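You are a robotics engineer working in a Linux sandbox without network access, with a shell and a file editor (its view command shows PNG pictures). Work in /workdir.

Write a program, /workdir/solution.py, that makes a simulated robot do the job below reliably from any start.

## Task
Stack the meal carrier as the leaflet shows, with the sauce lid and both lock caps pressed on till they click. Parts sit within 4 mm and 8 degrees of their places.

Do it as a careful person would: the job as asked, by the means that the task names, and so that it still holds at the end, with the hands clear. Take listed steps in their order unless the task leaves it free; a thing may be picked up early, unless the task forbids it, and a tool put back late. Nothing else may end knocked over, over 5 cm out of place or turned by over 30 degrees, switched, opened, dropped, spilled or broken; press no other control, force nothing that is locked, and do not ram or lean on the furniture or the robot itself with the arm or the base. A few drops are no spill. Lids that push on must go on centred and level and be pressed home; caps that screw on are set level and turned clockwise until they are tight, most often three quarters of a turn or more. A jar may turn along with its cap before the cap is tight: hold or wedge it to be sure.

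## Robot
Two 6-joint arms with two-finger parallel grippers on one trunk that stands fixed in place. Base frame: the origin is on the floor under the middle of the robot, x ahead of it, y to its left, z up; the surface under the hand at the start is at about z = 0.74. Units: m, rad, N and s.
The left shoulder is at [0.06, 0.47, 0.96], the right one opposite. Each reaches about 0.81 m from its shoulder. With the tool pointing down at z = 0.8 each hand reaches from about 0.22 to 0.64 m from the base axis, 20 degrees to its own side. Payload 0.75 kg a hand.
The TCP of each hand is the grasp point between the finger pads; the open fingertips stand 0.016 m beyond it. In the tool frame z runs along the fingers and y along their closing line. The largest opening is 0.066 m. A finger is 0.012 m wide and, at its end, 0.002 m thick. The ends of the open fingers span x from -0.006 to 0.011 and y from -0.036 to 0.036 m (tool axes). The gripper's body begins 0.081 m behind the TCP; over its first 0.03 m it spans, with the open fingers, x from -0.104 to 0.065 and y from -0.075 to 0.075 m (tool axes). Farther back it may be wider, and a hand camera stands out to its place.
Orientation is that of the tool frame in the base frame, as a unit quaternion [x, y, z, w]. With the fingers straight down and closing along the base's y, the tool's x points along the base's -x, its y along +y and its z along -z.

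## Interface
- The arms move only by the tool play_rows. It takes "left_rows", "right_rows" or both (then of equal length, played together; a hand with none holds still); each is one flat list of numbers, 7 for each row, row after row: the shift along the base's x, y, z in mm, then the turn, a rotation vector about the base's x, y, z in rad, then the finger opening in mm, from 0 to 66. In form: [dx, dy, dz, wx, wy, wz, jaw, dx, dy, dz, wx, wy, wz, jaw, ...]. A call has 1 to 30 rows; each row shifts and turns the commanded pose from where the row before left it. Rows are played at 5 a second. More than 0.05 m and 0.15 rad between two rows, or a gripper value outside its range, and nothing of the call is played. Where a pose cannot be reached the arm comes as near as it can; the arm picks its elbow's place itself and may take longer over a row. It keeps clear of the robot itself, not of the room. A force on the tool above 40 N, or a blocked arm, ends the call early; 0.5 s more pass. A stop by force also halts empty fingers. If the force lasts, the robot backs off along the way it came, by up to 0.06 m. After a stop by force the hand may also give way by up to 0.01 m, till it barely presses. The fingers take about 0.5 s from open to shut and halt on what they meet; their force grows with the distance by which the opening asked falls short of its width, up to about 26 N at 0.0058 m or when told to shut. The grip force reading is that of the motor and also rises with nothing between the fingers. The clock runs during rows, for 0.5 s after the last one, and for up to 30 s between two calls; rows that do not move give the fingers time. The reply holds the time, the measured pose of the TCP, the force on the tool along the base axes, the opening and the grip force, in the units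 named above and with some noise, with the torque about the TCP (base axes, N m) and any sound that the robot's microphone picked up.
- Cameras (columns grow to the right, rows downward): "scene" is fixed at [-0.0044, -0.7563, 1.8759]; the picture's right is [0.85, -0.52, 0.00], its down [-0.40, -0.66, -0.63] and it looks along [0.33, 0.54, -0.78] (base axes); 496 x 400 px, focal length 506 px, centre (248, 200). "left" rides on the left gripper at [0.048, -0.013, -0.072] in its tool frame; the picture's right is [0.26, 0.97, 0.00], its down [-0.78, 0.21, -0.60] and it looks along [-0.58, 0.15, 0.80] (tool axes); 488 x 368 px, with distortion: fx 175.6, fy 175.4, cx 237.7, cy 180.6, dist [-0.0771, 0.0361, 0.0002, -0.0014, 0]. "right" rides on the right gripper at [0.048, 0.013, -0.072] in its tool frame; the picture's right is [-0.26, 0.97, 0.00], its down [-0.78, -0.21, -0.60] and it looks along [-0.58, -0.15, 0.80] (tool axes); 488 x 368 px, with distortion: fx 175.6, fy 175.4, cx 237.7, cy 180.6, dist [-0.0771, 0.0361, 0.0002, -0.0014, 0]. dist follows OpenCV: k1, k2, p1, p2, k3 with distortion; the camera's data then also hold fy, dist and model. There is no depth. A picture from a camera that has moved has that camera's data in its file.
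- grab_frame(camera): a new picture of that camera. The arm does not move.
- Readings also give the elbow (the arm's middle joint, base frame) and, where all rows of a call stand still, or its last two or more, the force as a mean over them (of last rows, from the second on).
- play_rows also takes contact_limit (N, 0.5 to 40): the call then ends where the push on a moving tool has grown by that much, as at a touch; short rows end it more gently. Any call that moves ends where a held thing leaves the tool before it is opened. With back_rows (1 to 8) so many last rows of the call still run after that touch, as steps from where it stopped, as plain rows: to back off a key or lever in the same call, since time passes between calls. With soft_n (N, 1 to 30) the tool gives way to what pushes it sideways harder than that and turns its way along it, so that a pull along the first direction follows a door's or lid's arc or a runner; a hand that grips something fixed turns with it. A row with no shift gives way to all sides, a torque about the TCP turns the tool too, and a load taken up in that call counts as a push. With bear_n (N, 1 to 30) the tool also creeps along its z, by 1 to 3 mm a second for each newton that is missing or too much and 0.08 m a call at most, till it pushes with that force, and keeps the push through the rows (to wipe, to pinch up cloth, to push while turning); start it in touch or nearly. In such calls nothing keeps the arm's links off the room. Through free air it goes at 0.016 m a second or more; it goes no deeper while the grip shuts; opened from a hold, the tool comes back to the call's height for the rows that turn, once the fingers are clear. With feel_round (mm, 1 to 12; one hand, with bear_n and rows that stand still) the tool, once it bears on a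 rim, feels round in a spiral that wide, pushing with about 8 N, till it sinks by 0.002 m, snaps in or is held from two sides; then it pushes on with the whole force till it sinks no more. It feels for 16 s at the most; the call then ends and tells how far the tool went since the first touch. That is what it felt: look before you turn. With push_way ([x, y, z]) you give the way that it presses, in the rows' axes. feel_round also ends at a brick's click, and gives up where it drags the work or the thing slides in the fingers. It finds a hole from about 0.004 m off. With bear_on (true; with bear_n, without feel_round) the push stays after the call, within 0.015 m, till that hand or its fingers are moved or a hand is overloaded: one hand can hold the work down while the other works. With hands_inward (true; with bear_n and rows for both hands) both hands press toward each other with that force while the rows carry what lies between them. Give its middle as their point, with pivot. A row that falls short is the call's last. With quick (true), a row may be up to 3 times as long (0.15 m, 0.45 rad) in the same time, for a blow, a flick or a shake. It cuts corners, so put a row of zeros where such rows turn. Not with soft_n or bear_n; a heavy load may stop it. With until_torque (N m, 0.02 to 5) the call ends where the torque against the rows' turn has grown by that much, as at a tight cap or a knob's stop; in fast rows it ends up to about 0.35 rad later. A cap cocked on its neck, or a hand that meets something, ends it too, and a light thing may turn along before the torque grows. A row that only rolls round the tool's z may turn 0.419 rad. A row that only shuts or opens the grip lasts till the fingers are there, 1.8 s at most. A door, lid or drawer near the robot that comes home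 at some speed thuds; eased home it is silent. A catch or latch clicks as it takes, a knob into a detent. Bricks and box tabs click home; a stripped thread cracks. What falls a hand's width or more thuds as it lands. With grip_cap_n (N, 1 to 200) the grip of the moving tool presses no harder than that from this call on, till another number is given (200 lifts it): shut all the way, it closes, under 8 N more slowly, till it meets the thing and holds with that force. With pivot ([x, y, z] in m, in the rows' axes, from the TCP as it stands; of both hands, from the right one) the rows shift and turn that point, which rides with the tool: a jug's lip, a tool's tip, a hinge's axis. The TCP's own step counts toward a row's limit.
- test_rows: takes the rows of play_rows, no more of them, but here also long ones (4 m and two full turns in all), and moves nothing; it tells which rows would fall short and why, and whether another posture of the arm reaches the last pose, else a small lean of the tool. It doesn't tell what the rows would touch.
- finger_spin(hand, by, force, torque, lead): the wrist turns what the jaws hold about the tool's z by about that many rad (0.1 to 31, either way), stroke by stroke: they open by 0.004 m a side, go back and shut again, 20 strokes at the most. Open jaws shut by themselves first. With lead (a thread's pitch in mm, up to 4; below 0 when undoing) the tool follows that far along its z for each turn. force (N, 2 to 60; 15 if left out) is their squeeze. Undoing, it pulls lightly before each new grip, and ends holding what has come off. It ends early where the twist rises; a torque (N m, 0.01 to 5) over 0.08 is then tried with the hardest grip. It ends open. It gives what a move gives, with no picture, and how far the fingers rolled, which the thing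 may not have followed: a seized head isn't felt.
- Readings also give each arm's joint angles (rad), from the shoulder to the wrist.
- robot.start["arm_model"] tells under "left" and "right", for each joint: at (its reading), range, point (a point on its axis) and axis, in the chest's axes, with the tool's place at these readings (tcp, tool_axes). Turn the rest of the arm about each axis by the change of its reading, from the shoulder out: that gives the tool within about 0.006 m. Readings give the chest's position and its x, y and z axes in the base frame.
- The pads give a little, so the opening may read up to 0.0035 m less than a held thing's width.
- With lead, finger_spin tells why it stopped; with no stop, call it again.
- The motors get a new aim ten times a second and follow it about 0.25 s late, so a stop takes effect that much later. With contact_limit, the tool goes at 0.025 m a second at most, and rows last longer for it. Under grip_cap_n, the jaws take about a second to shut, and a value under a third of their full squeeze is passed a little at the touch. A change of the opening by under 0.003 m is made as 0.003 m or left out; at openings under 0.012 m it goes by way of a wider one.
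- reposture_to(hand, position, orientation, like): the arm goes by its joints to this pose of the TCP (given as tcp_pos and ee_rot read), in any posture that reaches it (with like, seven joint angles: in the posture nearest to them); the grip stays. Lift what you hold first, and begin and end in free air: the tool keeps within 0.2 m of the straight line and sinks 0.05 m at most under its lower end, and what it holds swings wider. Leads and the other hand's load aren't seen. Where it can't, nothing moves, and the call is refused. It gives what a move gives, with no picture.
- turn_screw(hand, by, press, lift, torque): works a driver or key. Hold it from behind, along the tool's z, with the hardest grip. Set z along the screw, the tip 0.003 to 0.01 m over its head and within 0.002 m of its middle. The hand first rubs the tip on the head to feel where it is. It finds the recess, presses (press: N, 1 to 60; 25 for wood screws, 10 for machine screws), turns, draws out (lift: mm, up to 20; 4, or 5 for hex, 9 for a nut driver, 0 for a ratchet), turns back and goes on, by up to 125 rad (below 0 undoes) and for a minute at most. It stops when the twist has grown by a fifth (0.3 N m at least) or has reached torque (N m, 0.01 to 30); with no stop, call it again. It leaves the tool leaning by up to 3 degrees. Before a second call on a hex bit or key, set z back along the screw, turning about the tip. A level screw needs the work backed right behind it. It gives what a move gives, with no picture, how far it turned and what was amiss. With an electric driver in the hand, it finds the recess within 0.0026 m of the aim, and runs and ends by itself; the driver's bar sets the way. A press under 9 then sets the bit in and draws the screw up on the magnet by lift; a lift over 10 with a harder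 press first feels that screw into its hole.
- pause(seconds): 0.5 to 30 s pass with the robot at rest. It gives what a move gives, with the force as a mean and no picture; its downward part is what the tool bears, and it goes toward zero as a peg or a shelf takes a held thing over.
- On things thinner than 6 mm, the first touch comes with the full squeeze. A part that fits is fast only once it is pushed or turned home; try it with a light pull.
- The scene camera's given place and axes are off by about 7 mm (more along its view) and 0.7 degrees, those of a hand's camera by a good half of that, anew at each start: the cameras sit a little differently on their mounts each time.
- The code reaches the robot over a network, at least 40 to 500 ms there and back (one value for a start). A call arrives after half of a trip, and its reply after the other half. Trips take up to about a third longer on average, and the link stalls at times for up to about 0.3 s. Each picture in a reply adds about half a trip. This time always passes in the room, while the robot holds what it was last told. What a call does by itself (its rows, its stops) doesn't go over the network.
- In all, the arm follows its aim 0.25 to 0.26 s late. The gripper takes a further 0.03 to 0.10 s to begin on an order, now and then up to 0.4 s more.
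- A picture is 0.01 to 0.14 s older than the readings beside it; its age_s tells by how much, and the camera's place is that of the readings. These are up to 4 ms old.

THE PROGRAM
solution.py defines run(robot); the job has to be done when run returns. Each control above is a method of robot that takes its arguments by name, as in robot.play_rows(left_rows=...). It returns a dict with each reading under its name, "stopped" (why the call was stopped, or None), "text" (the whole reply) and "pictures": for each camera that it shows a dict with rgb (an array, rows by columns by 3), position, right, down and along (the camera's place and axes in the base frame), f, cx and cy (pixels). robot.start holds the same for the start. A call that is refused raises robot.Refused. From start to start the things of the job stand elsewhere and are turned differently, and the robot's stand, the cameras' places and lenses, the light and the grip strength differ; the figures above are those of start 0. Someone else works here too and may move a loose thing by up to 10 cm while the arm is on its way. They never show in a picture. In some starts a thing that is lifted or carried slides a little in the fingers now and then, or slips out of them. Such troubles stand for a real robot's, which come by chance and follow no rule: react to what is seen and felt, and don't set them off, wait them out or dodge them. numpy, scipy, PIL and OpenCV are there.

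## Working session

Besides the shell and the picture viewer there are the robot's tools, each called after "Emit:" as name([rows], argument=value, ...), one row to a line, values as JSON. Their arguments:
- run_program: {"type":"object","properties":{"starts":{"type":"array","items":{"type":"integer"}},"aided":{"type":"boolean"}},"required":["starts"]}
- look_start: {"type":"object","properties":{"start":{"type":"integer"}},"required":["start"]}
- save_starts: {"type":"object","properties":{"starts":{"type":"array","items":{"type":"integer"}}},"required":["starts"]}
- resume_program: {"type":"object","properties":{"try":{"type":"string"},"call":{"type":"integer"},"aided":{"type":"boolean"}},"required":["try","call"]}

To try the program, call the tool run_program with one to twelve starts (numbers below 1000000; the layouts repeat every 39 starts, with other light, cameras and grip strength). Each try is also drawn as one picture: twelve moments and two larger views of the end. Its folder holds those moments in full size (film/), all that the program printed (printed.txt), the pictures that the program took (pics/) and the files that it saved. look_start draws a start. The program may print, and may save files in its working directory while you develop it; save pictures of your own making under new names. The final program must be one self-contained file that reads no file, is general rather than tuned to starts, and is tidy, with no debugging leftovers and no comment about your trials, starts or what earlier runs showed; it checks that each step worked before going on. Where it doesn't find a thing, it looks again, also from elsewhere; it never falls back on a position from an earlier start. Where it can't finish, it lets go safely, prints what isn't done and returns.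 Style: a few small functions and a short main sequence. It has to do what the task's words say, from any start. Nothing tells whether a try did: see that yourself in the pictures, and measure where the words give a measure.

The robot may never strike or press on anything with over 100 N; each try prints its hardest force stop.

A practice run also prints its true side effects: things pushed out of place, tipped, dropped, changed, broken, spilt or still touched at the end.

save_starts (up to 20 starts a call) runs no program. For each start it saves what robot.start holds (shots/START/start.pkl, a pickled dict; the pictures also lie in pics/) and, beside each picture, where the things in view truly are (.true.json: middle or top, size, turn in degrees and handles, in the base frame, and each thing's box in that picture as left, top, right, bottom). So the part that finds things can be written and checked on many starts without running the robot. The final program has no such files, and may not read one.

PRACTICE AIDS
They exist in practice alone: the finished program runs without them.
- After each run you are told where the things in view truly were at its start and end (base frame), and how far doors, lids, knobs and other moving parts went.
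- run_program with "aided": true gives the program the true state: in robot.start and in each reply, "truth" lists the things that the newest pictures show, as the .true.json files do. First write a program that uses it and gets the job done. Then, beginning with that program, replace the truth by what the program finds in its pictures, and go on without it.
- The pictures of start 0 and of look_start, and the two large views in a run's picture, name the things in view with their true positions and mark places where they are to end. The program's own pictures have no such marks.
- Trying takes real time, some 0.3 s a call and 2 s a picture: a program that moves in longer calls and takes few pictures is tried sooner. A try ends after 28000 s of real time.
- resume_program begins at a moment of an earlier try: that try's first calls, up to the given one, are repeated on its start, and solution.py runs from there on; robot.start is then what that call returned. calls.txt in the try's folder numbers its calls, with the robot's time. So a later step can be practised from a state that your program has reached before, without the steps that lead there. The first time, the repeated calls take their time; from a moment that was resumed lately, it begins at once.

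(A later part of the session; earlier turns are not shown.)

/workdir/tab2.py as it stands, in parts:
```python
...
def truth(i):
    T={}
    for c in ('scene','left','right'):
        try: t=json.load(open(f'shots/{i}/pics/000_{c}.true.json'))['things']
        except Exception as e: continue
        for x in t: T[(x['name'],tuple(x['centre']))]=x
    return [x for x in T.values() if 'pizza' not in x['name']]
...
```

```bash
cd /workdir; cat dev/arm2.py dev/s1.py dev/lib.py dev/d6.py
```

```text
import numpy as np, pickle, cv2
from scipy.spatial.transform import Rotation as Rot
np.set_printoptions(precision=4,suppress=True,linewidth=200)
LOG=[]
def rv(v): return Rot.from_rotvec(v).as_matrix()
def vr(R): return Rot.from_matrix(R).as_rotvec()
def rz(a): return rv([0,0,a])
def ry(a): return rv([0,a,0])
rad=np.radians
def save(): pickle.dump(LOG,open('log.pkl','wb'))
BAND=np.array([2,12,7,1.5,2,1.5])*1e-3
KP=np.array([43,265,227,10.4,37,10.4])
CAL={'left':(rad([.73,.2,.15,-2.68,-2.41,1.07]),np.array([-7.8,-.4,2.3])*1e-3),'right':(rad([.72,.6,-.35,-2.76,1.88,-4.1]),np.array([5.1,2.3,2.7])*1e-3)}
class Arm:
    def __init__(s,robot,side):
        s.r=robot;s.side=side;s.g=-1 if side=='left' else 1;s.sh=np.array([.06,-.47*s.g,.96]);s.take(robot.start);s.jaw=66 if s.w>.064 else (0 if robot.start[side+'_grasp_force']>5 else s.w*1000)
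        s.off,s.base=CAL[side];s.sync();s.p,s.R=s.pose()
    def sync(s): s.sag=np.array([0,.02,.005,0,0,0]);s.c=s.q-s.sag
    def fk(s,q):
        A=rz(s.g*q[0])@ry(q[1]);p=s.sh+A@[.0595,0,.3];A=A@ry(q[2]);p=p+A@[0,0,.3]
        A=A@rz(s.g*q[3])@ry(q[4])@rz(s.g*q[5]);return p+.2*A[:,2],A
    def ik(s,p,R):
        W=np.array(p)-.2*R[:,2]-s.sh;L1,L2,a0=.30584,.3,.1958;c=(W@W-L1*L1-L2*L2)/(2*L1*L2)
        if c>1: return None
        b=np.arccos(c);az=np.arctan2(W[1],W[0]);q2=np.arctan2(np.hypot(W[0],W[1]),W[2])-np.arctan2(L2*np.sin(b),L1+L2*np.cos(b))-a0
        q5,q6,q7=Rot.from_matrix((rz(az)@ry(q2+b+a0)).T@R).as_euler('ZYZ')
        return np.array([s.g*az,q2,b+a0,s.g*q5,q6,s.g*q7])
    def take(s,d):
        s.d=d;k=s.side;q=np.delete(d[k+'_joint angles'],2);p,R=s.fk(q)
        J=np.array([s.fk(q+e*1e-5)[0]-p for e in np.eye(6)]).T/1e-5;s.q=q+J.T@np.linalg.solve(J@J.T+np.eye(3)*.01,d[k+'_tcp_pos']-p)
        s.w=d[k+'_grip_width'];s.F=np.array(d.get(k+'_mean force',d[k+'_contact_force']))
    def pose(s): p,R=s.fk(s.q+s.off);return p+s.base,R
    def solve(s,p,R):
        q=s.ik(np.array(p)-s.base,R)
        if q is None or abs(q[5]-s.off[5])>3.03 or q[1]>1.2 or abs(q[3])>3 or not .1<q[4]<2.15: print('BAD',p,q);raise RuntimeError
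        return q-s.off
    def send(s,C,rest=1,**kw):
        P=[s.fk(q) for q in [s.c]+C];q0=s.q;odd=False
        rows=[[*((b[0]-c[0])*1000),*vr(b[1]@c[1].T),s.jaw] for c,b in zip(P,P[1:])]+[[0]*6+[s.jaw]]*rest
        if C: s.c=C[-1]
        for i in range(0,len(rows),30):
            d=s.r.play_rows(**{s.side+'_rows':[float(x) for r in rows[i:i+30] for x in r]},**kw);s.take(d)
            x=[l for l in d['text'].split('\n') if not l.startswith(('clock','left_','right_','chest','left joints allow','right joints allow','stops so far'))]
            if x or d['stopped']: print('   !!',[l[:150] for l in x])
            odd=d['stopped'] or 'out of reach' in d['text'] or 'bear_n' in kw or 'soft_n' in kw
            if odd: break
        LOG.append(('rows',s.side,d,s.c,q0,s.q,bool(odd)))
        if odd: s.sync()
        return not odd
    def follow(s,Q,step=.045,**kw):
        C=[];lead=s.c-s.q+s.sag;prev=s.q;c=s.c
        for q in Q:
            moving=abs(q-prev)>(.0008 if len(Q)==1 else .0004);lead=np.where(moving,np.sign(q-prev)*BAND,lead);c1=q-s.sag+lead;prev=q;n=1
            if len(Q)==1: c1=np.where(moving,c1,c)
            while True:
                S=[c+(c1-c)*t for t in np.linspace(0,1,n+1)];P=[s.fk(x) for x in S]
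                if all(np.linalg.norm(b[0]-a[0])<step and np.linalg.norm(vr(b[1]@a[1].T))<.145 for a,b in zip(P,P[1:])): break
                n+=1
            C+=S[1:];c=c1
        if s.send(C,**kw): s.sag+=np.where(moving,.6*(lead-(s.c-s.q+s.sag)),0)
    def go(s,p,R=None,tol=None,line=None,**kw):
        R=s.R if R is None else R;s.R=R;p=np.array(p,float);s.p=p;q=s.solve(p,R);p0,R0=s.pose();Q=[q]
        if line: n=int(np.linalg.norm(p-p0)/line)+1;Q=[s.solve(p0+(p-p0)*t,rv(vr(R@R0.T)*t)@R0) for t in np.arange(1,n+1)/n]
        s.follow(Q,**kw);E=[(s.pose()[0]-p)*1000]
        while tol and np.linalg.norm(E[-1]*[1,1,.25])>tol and len(E)<6: s.nudge(p-s.pose()[0],vr(R@s.pose()[1].T));E.append((s.pose()[0]-p)*1000)
        print(s.side[0],s.d['clock'],p,'err',*[e.round(1) for e in E],np.degrees(vr(s.pose()[1]@R.T)).round(1),'F',s.F.round(0),'w',s.w)
    def jac(s):
        p,R=s.fk(s.q+s.off);return np.array([np.r_[a-p,vr(B@R.T)]/1e-5 for a,B in (s.fk(s.q+s.off+d*1e-5) for d in np.eye(6))]).T
    def nudge(s,dp,dw):
        W=1/np.array([.0003,.0003,.002,.008,.008,.006]);J=s.jac()*W[:,None];e=np.r_[dp,dw]*W;best=None
        for use,pen in (([0,3,4,5],0),([0,1,3,4,5],4),([0,2,3,4,5],5),([0,1,2,3,4,5],9)):
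            dq=np.zeros(6);dq[use]=np.linalg.lstsq(J[:,use],e,rcond=None)[0];c=((J@dq-e)**2).sum()+pen
            if best is None or c<best[0]: best=c,dq
        s.follow([s.q+best[1]],rest=1)
    def push(s,F,depth=0,n=5,**kw):
        q=s.solve(s.p-Z*depth,s.R);t=s.jac()[:3].T@[0,0,-F]/KP;c=q-s.sag+t+np.clip(t+q-s.q,-BAND,BAND)
        s.send([s.c+(c-s.c)*k/n for k in range(1,n+1)],rest=2,**kw);print('push',F,((s.pose()[0]-s.p)*1000).round(1),s.F)
    def up(s,h,line=.02,**kw): s.go(s.p+[0,0,h],line=line,**kw)
    def grip(s,jaw,**kw):
        s.jaw=jaw;s.send([],rest=3,**kw);print(s.side,'grip',jaw,s.w,s.d[s.side+'_grasp_force'])
    def pic(s,tag='',cam=None,show=()):
        d=s.r.grab_frame(camera=cam or s.side);LOG.append(('pic',tag,d,s.d));s.T={}
        for x in d.get('truth') or []:
            s.T[x['name']]=x
            if any(k in x['name'] for k in show): print('  T',tag,x['name'],x['centre'],x['yaw'],x['tilt'],x['foot_top_z'])
        return d
    def az(s,p): return np.degrees(np.arctan2(p[1]-s.sh[1],p[0]-s.sh[0]))
def tool(az,tilt=0,roll=0): return rz(rad(az))@ry(np.pi-rad(tilt))@rz(rad(roll))
def U(a): return np.array([np.cos(rad(a)),np.sin(rad(a)),0])
Z=np.array([0,0,1.])
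def watch(a,P,az,el,dist,back=15):
    "camera on top of the tool, P seen along azimuth az, el degrees downward"
    R=tool(az,90-el,180)@ry(rad(back));d=tool(az,90-el,180)[:,2]
    a.go(np.array(P)-d*dist-R@[.048,.013*a.g,-.072],R,rest=2)
def align(A,O,name,xy,yaw=None,z=None,tol=.7,n=2,tag=''):
    for i in range(n):
        O.pic(tag,show=[name,'frame']);t=O.T.get(name)
        if t is None: A.pic(tag,show=[name,'frame']);t=A.T[name]
        p,R=A.pose();c=np.array(t['centre']);dy=0 if yaw is None else (yaw-t['yaw']+90)%180-90
        c1=np.array([*xy,c[2] if z is None or i<n-1 else c[2]+z-t['foot_top_z'][0]]);D=rz(rad(dy))
        A.go(c1+D@(p-c),D@A.R,tol=tol,line=.02)

def pick(A,p,Q,jaw=66,h=.15):
    A.jaw=jaw;p=np.array(p)+Z*0;A.go(p+Z*h,Q);A.go(p+Z*.03,line=.03,tol=1);A.go(p,line=.015,tol=1.5);A.grip(0);A.up(h,.02)
def where(O,name='carrier frame'):
    O.pic();t=O.T[name];return np.array([*t['centre'][:2],0]),t['yaw']
def lid(L,R,xy,top,off=[0,0,0]):
    F,yaw=where(L);az=R.az(xy)+(50 if xy[0]<.4 else 0);Q=tool(az,25,0);pick(R,np.array([*xy,.747])-Q[:,2]*.016,Q,40);Q=tool(yaw+90,25,0);t=F-Q[:,2]*.016+off
    R.go(t+Z*.975-U(90)*.06,Q);R.go(t+Z*.975,Q);R.go(t+Z*(top-.009+.025),line=.02,tol=1);R.pic('lid own');L.pic('lid',show=['frame']);R.up(-.027,.005,contact_limit=8);R.grip(40);R.go(R.p-Q[:,2]*.08,line=.03);R.pic('lid done')
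    print([(x['centre'],x['tilt'],x['foot_top_z']) for x in LOG[-1][2]['truth'] if x['name']=='carrier lid' and x['centre'][2]>.77])
def pot(L,R,N,xy,dirn,top):
    R.go([.33,-.22,1.02],tool(70,30,90));watch(R,[.36,0,.94],90,25,.19,12);F,yaw=where(R)
    L.go([.35,.3,1.05],tool(0,0,0))
    pick(L,np.array([*xy,.791])+U(dirn)*.056,tool(dirn-90,0,0),30,.12);L.go([.38,.2,1.01],tool(yaw,0,0));L.go(F+U(yaw+90)*.056+Z*1.005,tool(yaw,0,0))
    align(L,R,N,F[:2],yaw,z=.918);R.pic('above',show=[N]);L.up(-.03,.004);R.pic('in',show=['frame',N]);L.up(top-.888+.008,.008);L.up(-.012,.004,contact_limit=8)
    L.grip(20);L.up(.06,.015);L.go(L.p+[-.02,.1,.08],line=.04);R.pic('end',show=['frame',N]);R.go([.3,-.25,1.05],tool(60,20,90))
    watch(L,F+Z*(top+.05),-90,50,.19,12)
CAL={k:(np.zeros(6),np.zeros(3)) for k in('left','right')}
SURVEY=[(.30,.44,1.05,10,0,0),(.50,.50,1.05,-10,22,10),(.42,.36,1.06,15,0,-85),(.50,.22,1.05,5,20,-10),(.37,.16,1.05,25,48,0),(.40,.12,1.04,80,18,0),(.29,.14,1.04,-10,5,0),(.42,.38,1.07,-15,-8,10)]
def spose(g,s): return np.array([s[0],-g*s[1],s[2]]),tool(g*s[3],s[4],g*s[5])
def run(robot):
    A=[Arm(robot,'left'),Arm(robot,'right')]
    for a in A:
        p=a.p+[-.02,0,0];p[2]=max(p[2],1.04)
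        w=p+[0,0,.2]-a.sh;p=a.sh+w*min(1,.59/np.linalg.norm(w))-[0,0,.2]
        a.go(p,line=.03);a.go(*spose(a.g,SURVEY[0]))
    for a in A:
        for s in SURVEY: a.go(*spose(a.g,s));a.pic()
        a.go(*spose(a.g,SURVEY[0]))
    save()
import sys,glob,pickle,time,os
os.environ.setdefault('OMP_NUM_THREADS','1');os.environ.setdefault('OPENBLAS_NUM_THREADS','1')
import numpy as np,cv2
cv2.setNumThreads(1)
np.set_printoptions(precision=4,suppress=True,linewidth=200)
for _f in sorted(glob.glob('/workdir/src/[0-9]_*.py')): exec(compile(open(_f).read(),_f,'exec'))
def tile(ims,cols,dst):
    h=max(i.shape[0] for i in ims);w=max(i.shape[1] for i in ims);o=np.zeros((h*((len(ims)+cols-1)//cols),w*cols,3),'uint8')
    for n,i in enumerate(ims): o[h*(n//cols):h*(n//cols)+i.shape[0],w*(n%cols):w*(n%cols)+i.shape[1]]=i
    cv2.imwrite(dst,o)
def canvas(v,k=1,mask=True):
    im=(v.rgb[...,::-1]*255).astype('uint8')
    im=cv2.resize(im,None,fx=k,fy=k,interpolation=cv2.INTER_CUBIC)
    if mask:
        m=cv2.resize(v.free,None,fx=k,fy=k,interpolation=0).astype('uint8');c,_=cv2.findContours(m,cv2.RETR_LIST,cv2.CHAIN_APPROX_NONE);cv2.drawContours(im,c,-1,(255,0,255),1)
    return im
def dots(im,px,k=1,col=(0,255,0)):
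    for p in (px+.5)*k-.5:
        x,y=int(round(p[0])),int(round(p[1]))
        if 0<=x<im.shape[1]-1 and 0<=y<im.shape[0]-1: im[y:y+1+(k>2),x:x+1+(k>2)]=col
    return im
def true_pose(t):
    c=t['centre'];return shift(c[0],c[1],t['foot_top_z'][0])@about(2,t['yaw']*DEG)
from d1 import *
def do(run,verbose=0):
    T,P=load(run);w=World();A={s:Linkage(w.belief,s) for s in('left','right')};V=[];t0=time.time();DBG.clear()
    for k,d,pic in P: A[k].read(d);V.append(View(A[k],pic))
    start=w.belief.cov.copy();marks=w.calibrate(V);t1=time.time()
    def err(p,names):
        c=[t for t in T if any(n in t['name'] for n in names)]
        if not c: return 'none'
        t=min(c,key=lambda t:size(p[:2,3]-t['centre'][:2]));return ((p[:2,3]-t['centre'][:2])/MM).round().astype(int).tolist(),round((yaw_of(p)/DEG-t['yaw']+90)%180-90)
    print(run,'marks',[err(m.pose(),['r pot','carrier lid'])[0] for m in marks],'%.0fs'%(t1-t0))
    if verbose: [print('   ',d) for d in DBG]
    SH=shapes();SH['drying board']=divider_shape(board_shape(),50,9);chart=Chart(V);out=[]
    for n,full,r in [('leaflet','meal carrier leaflet',0),('blue','blue carrier pot',60),('yellow','yellow carrier pot',60),('red','red carrier pot',60)]+[('lid','carrier lid',60)]*3+[('frame','carrier frame',62),('board','drying board',0),('handle','carrier handle',15),('tub','sauce tub',22),('sauce','sauce lid',25),('cap','lock cap',15),('cap','lock cap',15)]:
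        p=w.add(n,SH[full],r);DBG.clear();q,X=w.search(p,chart)
        if X is not None: p.reset(X,doubt(.1,2,3,.2));p.known=True
        alt=[d[1][0] for d in DBG if size(d[1][1][:2,3]-X[:2,3])>.02 and max(map(abs,(err(d[1][1],[full])[0])))>15]
        out.append('%s %.2f/%.2f %s'%(n,q,max(alt+[0]),err(X,[full]) if X is not None else None))
    print('  ',' | '.join(out),'%.0fs'%(time.time()-t1),flush=True)
if __name__=='__main__':
    if sys.argv[1] in '01': [do(r) for r in sorted(glob.glob('runs/019_*'))[int(sys.argv[1])::2]]
    else: do(sys.argv[1],1)
```

```bash
cd /workdir; cat dev/d1.py dev/fake.py tab2.py view.py dev/notes.py; ls runs runs/019_start0 runs/019_start0/pics | head -120; nproc
```

```text
from lib import *
def load(run):
    L=pickle.load(open(run+'/log.pkl','rb'));T={};P=[]
    for e in L:
        if e[0]=='pic':
            for x in e[2]['truth']:
                if 'pizza' not in x['name']: T[x['name'],tuple(np.round(x['centre'][:2],2))]=x
            k=list(e[2]['pictures'])[0];P.append((k,e[3],e[2]['pictures'][k]))
    return list(T.values()),P
def shapes():
    return {'carrier frame':frame_shape(),'blue carrier pot':pot_shape('blue'),'yellow carrier pot':pot_shape('yellow'),'red carrier pot':pot_shape('red'),'carrier lid':lid_shape(),'pot divider':divider_shape(),'sauce tub':puck_shape(20,28,'yellow').circle(18,28),'carrier handle':handle_shape(),'sauce lid':puck_shape(23.4,9.4,'green'),'lock cap':cap_shape(),'drying board':board_shape(),'meal carrier leaflet':leaflet_shape()}
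def observe(v,part,screens,gate=.3):
    cam=v.arm.camera;v.pose=cam.pose();T=part.pose();e,s=v.visible(part.shape,T,screens)
    if len(e)<15: return None
    rel=inv(v.pose)@T;w=v.trace(e,rel)[3].sum()
    if w<8: return None
    H=adjoint(inv(T))@(part.jacobian()-cam.jacobian());S=H@part.belief.cov@H.T+np.diag(doubt(.15,.15,.25,.25)**2)
    step,post,q=v.fit(e,s,rel,S)
    if q>gate: part.belief.learn(H,S,step,post)
    return w,q,step
def calib(run):
    T,P=load(run);b=Belief();A={s:Linkage(b,s) for s in('left','right')};SH=shapes();parts=[]
    for t in T:
        if t['tilt']==0:
            p=Body(b,true_pose(t),doubt(.1,.3,.3,.2));p.shape=SH[t['name']];p.name=t['name'];parts.append(p)
    V=[]
    for k,d,pic in P: A[k].read(d);V.append(View(A[k],pic))
    cov0=b.cov.copy()
    for it in range(2):
        b.cov=cov0.copy()
        for v in V:
            v.arm.q=v.q;v.arm.settle();v.place();scr=[(p.shape,p.pose()) for p in parts];v.res={}
            big=[p for p in parts if (p.name=='carrier lid' or 'r pot' in p.name or it and 'leaf' not in p.name)]
            big.sort(key=lambda p:-v.trace(v.visible(p.shape,p.pose(),[])[0],inv(v.pose)@p.pose())[3].sum())
            for p in big: v.res[p]=observe(v,p,scr)
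            v.pose=v.arm.camera.pose();v.wob=v.arm.error[9:].copy()
    return A,parts,V
if __name__=='__main__':
    t=time.time();A,parts,V=calib(sys.argv[1]);print(time.time()-t);ims=[]
    for a in A.values(): print(a.error[:6]/DEG,a.error[6:9]/MM,a.camera.local[:3,3]/MM)
    for v in V:
        print((v.wob/DEG).round(2),' '.join('%s %d %.2f'%(p.name.replace('carrier ','')[:5],r[0],r[1]) for p,r in v.res.items() if r))
        im=canvas(v,1);scr=[(p.shape,p.pose()) for p in parts]
        for p in parts: e,s=v.visible(p.shape,p.pose(),scr);len(e) and dots(im,v.trace(e,inv(v.pose)@p.pose())[1])
        ims.append(im)
    tile(ims,4,'v/a.png')
"""dry run of a probe: ideal arms, reports IK trouble"""
import sys;sys.path.insert(0,'/workdir')
from tab2 import truth
import pickle,numpy as np
src=open('/workdir/solution.py').read();G={};exec(src,G)
class Robot:
    def __init__(s):
        s.start=pickle.load(open('/workdir/shots/0/start.pkl','rb')) if len(sys.argv)<2 else [e for e in pickle.load(open(sys.argv[1]+'/log.pkl','rb')) if e[0]=='rows'][-1][2]
        s.d=dict(s.start);s.A={k:G['Arm'](s,k) for k in('left','right')};s.P={k:a.fk(a.c) for k,a in s.A.items()}
    def play_rows(s,**kw):
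        s.d=dict(s.d)
        for k,a in s.A.items():
            if k+'_rows' in kw:
                p,R=s.P[k]
                for r in np.reshape(kw[k+'_rows'],(-1,7)): p=p+r[:3]/1000;R=G['rv'](r[3:6])@R;s.d['clock']+=.2
                s.P[k]=p,R;q=a.ik(p,R)+[0,.015,.007,0,0,0];s.d[k+'_joint angles']=np.insert(q,2,0);s.d[k+'_tcp_pos']=a.fk(q)[0]
        s.d['clock']=round(s.d['clock']+.9,1);s.d['stopped']=None;s.d['text']='clock';return s.d
    def grab_frame(s,**k):
        T=[dict(x) for x in truth(0)]
        for x in T:
            if 'frame' in x['name']: x['centre']=[.36,0,.839];x['yaw']=0
        return {'truth':T}
G['save']=lambda:0;G['print']=lambda *a:print(*a) if str(a[0])=='BAD' else 0
G['align']=lambda *a,**k:0;r=Robot();G['run'](r);print('ok',r.d['clock'])
import json,glob,pickle,collections,numpy as np
import cv2
def truth(i):
    T={}
    for c in ('scene','left','right'):
        try: t=json.load(open(f'shots/{i}/pics/000_{c}.true.json'))['things']
        except Exception as e: continue
        for x in t: T[(x['name'],tuple(x['centre']))]=x
    return [x for x in T.values() if 'pizza' not in x['name']]
if __name__=='__main__':
  W=400;H=330
  im=np.full((H*7,W*6,3),255,np.uint8)
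  col={'blue':(255,0,0),'yellow':(0,200,230),'red ':(0,0,255)}
  for i in range(40):
    ox,oy=W*(i%6),H*(i//6)
    P=lambda x,y:(int(ox+W/2-y*300),int(oy+H-(x+0.05)*300))
    cv2.putText(im,str(i),(ox+5,oy+20),0,0.7,(0,0,0),2)
    cv2.rectangle(im,(ox,oy),(ox+W,oy+H),(0,0,0))
    for s in (1,-1):
        cv2.circle(im,P(.06,.47*s),4,(0,0,0),-1)
    for x in truth(i):
        if x.get('tilt',0)>0 or (x['name'] in('sauce tub','sauce lid','lock cap') and x['foot_top_z'][0]!=0.74): print(i,x['name'],x['centre'],x['yaw'],x['tilt'],x['foot_top_z'])
        c=x['centre'];a=np.radians(x['yaw']);u=np.array([np.cos(a),np.sin(a)]);v=np.array([-u[1],u[0]]);s=x['size']
        cc=(90,90,90)
        for k in col:
            if x['name'].startswith(k): cc=col[k]
        if x['name']=='sauce lid': cc=(0,170,0)
        if x['name']=='sauce tub': cc=(0,140,255)
        if x['name']=='lock cap': cc=(0,0,0)
        if 'pot' in x['name'] and 'div' not in x['name'] or 'frame' in x['name']:
            cv2.circle(im,P(*c[:2]),int(s[1]*150),cc,2)
            for g in(1,-1): cv2.circle(im,P(*(c[:2]+g*u*.071)),4,cc,2)
        elif abs(s[0]-s[1])<1e-3: cv2.circle(im,P(*c[:2]),int(s[1]*150),cc,2)
        else:
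            cv2.polylines(im,[np.array([P(*(c[:2]+u*s[0]/2*g+v*s[1]/2*h)) for g,h in((1,1),(1,-1),(-1,-1),(-1,1))])],True,cc,1)
  cv2.imwrite('v/a.png',im[:H*4]);cv2.imwrite('v/b.png',im[H*4:])
import sys
from PIL import Image
def up(src, dst, k=2, box=None, rot=0):
    im=Image.open(src).convert('RGB')
    if box: im=im.crop(box)
    if rot: im=im.rotate(rot,expand=True)
    im.resize((int(im.width*k),int(im.height*k)),Image.LANCZOS).save(dst)
def sheet(srcs,dst,cols=3,k=1,box=None):
    from PIL import ImageDraw
    ims=[Image.open(s).convert('RGB') for s in srcs]
    if box: ims=[i.crop(box) for i in ims]
    ims=[i.resize((int(i.width*k),int(i.height*k)),Image.LANCZOS) for i in ims]
    w=max(i.width for i in ims);h=max(i.height for i in ims)
    o=Image.new('RGB',(w*cols,h*((len(ims)+cols-1)//cols)))
    for n,i in enumerate(ims):
        ImageDraw.Draw(i).text((2,2),'/'.join(srcs[n].split('/')[-3:]),fill=(255,255,0))
        o.paste(i,(w*(n%cols),h*(n//cols)))
    o.save(dst)
import pickle,sys
L=pickle.load(open(sys.argv[1]+'/log.pkl','rb'))
std=('clock','left_','right_','chest','taken','left joints allow','right joints allow')
for e in L:
    if e[0] in('rows','jump'):
        d=e[2];x=[l for l in d['text'].split('\n') if not l.startswith(std)]
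        if x or d['stopped']: print(d['clock'],e[1],d['stopped'],x, [k for k in d if not k.startswith(std)])
runs:
002_start1
004_start0
005_start0
006_start0
006_start39
007_start0
008_start0
009_start0
010_start0
011_start0
012_start0
013_start0
014_start0
015_start0
016_start0
017_start0
018_start0
019_start0
019_start1
019_start11
019_start13
019_start17
019_start23
019_start3
019_start31
019_start35
019_start5
019_start7
019_start9

runs/019_start0:
calls.txt
film
film.png
log.pkl
pics
printed.txt
solution.py

runs/019_start0/pics:
000_left.json
000_left.png
000_right.json
000_right.png
000_scene.json
000_scene.png
007_left.json
007_left.png
010_left.json
010_left.png
012_left.json
012_left.png
015_left.json
015_left.png
018_left.json
018_left.png
020_left.json
020_left.png
023_left.json
023_left.png
025_left.json
025_left.png
029_right.json
029_right.png
031_right.json
031_right.png
034_right.json
034_right.png
036_right.json
036_right.png
039_right.json
039_right.png
041_right.json
041_right.png
044_right.json
044_right.png
046_right.json
046_right.png
2
```

View /workdir/start0/pics/000_scene.png

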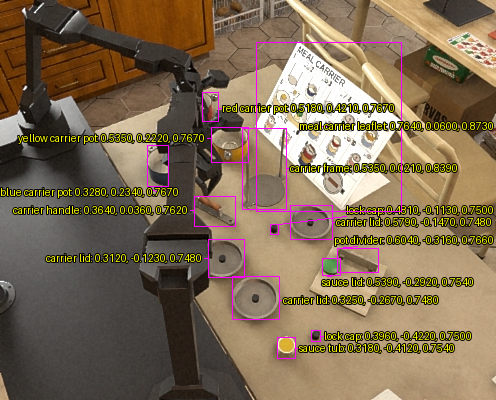

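```bash
cd /workdir; python tab2.py; python - <<'E'
from tab2 import truth
for x in truth(0): print(x)
E
```

```text
0 sauce lid [0.539, -0.292, 0.754] 122.0 0 [0.749, 0.759]
1 lock cap [0.678, -0.341, 0.749] -88.0 89 [0.736, 0.763]
3 sauce tub [0.475, -0.122, 0.761] -87.0 27 [0.739, 0.783]
5 sauce tub [0.391, -0.439, 0.759] -111.0 18 [0.738, 0.781]
7 lock cap [0.549, -0.409, 0.759] 87.0 0 [0.749, 0.77]
8 sauce tub [0.482, -0.428, 0.763] 18.0 0 [0.749, 0.777]
11 sauce lid [0.485, -0.339, 0.753] 104.0 20 [0.738, 0.767]
15 lock cap [0.47, -0.464, 0.759] -46.0 0 [0.749, 0.77]
16 lock cap [0.477, -0.363, 0.759] 157.0 0 [0.749, 0.77]
16 lock cap [0.539, -0.387, 0.759] 129.0 0 [0.749, 0.77]
17 lock cap [0.478, -0.455, 0.749] 1.0 89 [0.736, 0.763]
18 lock cap [0.549, -0.327, 0.759] -55.0 0 [0.749, 0.77]
19 lock cap [0.552, -0.513, 0.759] 101.0 0 [0.749, 0.77]
20 sauce lid [0.587, -0.339, 0.754] -104.0 0 [0.749, 0.759]
21 sauce lid [0.589, -0.373, 0.754] -11.0 0 [0.749, 0.759]
22 sauce lid [0.417, -0.256, 0.754] -92.0 0 [0.749, 0.759]
22 lock cap [0.411, -0.378, 0.759] -123.0 0 [0.749, 0.77]
24 lock cap [0.467, -0.273, 0.759] 66.0 0 [0.749, 0.77]
25 lock cap [0.477, -0.346, 0.759] 122.0 0 [0.749, 0.77]
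26 lock cap [0.524, -0.511, 0.759] -49.0 0 [0.749, 0.77]
29 sauce tub [0.405, -0.346, 0.763] 100.0 0 [0.749, 0.777]
31 sauce lid [0.666, -0.362, 0.751] 97.0 14 [0.739, 0.762]
31 lock cap [0.553, -0.328, 0.759] -47.0 0 [0.749, 0.77]
32 sauce tub [0.464, -0.363, 0.763] -65.0 0 [0.749, 0.777]
33 lock cap [0.411, -0.232, 0.759] -20.0 0 [0.749, 0.77]
35 sauce tub [0.516, -0.335, 0.763] 178.0 0 [0.749, 0.777]
35 lock cap [0.527, -0.452, 0.749] -179.0 89 [0.736, 0.763]
36 sauce tub [0.638, -0.242, 0.759] 164.0 17 [0.738, 0.779]
38 sauce lid [0.594, -0.422, 0.754] 135.0 0 [0.749, 0.759]
39 sauce lid [0.539, -0.292, 0.754] 122.0 0 [0.749, 0.759]
{'name': 'carrier frame', 'centre': [0.535, 0.021, 0.839], 'size': [0.166, 0.122, 0.198], 'yaw': 15.0, 'tilt': 0, 'foot_top_z': [0.74, 0.938], 'box': [288, 159, 341, 252]}
{'name': 'blue carrier pot', 'centre': [0.328, 0.234, 0.767], 'size': [0.167, 0.115, 0.055], 'yaw': -77.0, 'tilt': 0, 'foot_top_z': [0.74, 0.795], 'box': [393, 1, 600, 116]}
{'name': 'yellow carrier pot', 'centre': [0.535, 0.222, 0.767], 'size': [0.167, 0.115, 0.055], 'yaw': -124.0, 'tilt': 0, 'foot_top_z': [0.74, 0.795]}
{'name': 'red carrier pot', 'centre': [0.518, 0.421, 0.767], 'size': [0.167, 0.115, 0.055], 'yaw': 176.0, 'tilt': 0, 'foot_top_z': [0.74, 0.795], 'box': [486, 113, 592, 135]}
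{'name': 'carrier lid', 'centre': [0.312, -0.123, 0.748], 'size': [0.117, 0.117, 0.016], 'yaw': -87.0, 'tilt': 0, 'foot_top_z': [0.74, 0.756], 'box': [221, 67, 276, 126]}
{'name': 'carrier lid', 'centre': [0.579, -0.147, 0.748], 'size': [0.117, 0.117, 0.016], 'yaw': 0.0, 'tilt': 0, 'foot_top_z': [0.74, 0.756], 'box': [234, 176, 273, 206]}
{'name': 'carrier lid', 'centre': [0.325, -0.267, 0.748], 'size': [0.117, 0.117, 0.016], 'yaw': 4.0, 'tilt': 0, 'foot_top_z': [0.74, 0.756], 'box': [162, 88, 212, 140]}
{'name': 'pot divider', 'centre': [0.604, -0.316, 0.766], 'size': [0.107, 0.003, 0.034], 'yaw': -60.0, 'tilt': 0, 'foot_top_z': [0.749, 0.783], 'box': [189, 195, 214, 215]}
{'name': 'sauce tub', 'centre': [0.318, -0.412, 0.754], 'size': [0.04, 0.04, 0.028], 'yaw': 57.0, 'tilt': 0, 'foot_top_z': [0.74, 0.768], 'box': [120, 112, 141, 133]}
{'name': 'carrier handle', 'centre': [0.364, 0.036, 0.762], 'size': [0.166, 0.024, 0.044], 'yaw': -65.0, 'tilt': 0, 'foot_top_z': [0.74, 0.784], 'box': [287, 85, 365, 134]}
{'name': 'sauce lid', 'centre': [0.539, -0.292, 0.754], 'size': [0.047, 0.047, 0.01], 'yaw': 122.0, 'tilt': 0, 'foot_top_z': [0.749, 0.759], 'box': [196, 181, 211, 194]}
{'name': 'lock cap', 'centre': [0.481, -0.113, 0.75], 'size': [0.02, 0.02, 0.021], 'yaw': -116.0, 'tilt': 0, 'foot_top_z': [0.74, 0.761], 'box': [257, 159, 264, 169]}
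{'name': 'lock cap', 'centre': [0.396, -0.422, 0.75], 'size': [0.02, 0.02, 0.021], 'yaw': 42.0, 'tilt': 0, 'foot_top_z': [0.74, 0.761], 'box': [139, 145, 149, 155]}
{'name': 'meal carrier leaflet', 'centre': [0.764, 0.06, 0.873], 'size': [0.42, 0.193, 0.265], 'yaw': -87.0, 'tilt': 0, 'foot_top_z': [0.74, 1.005], 'box': [253, 204, 402, 319]}
```

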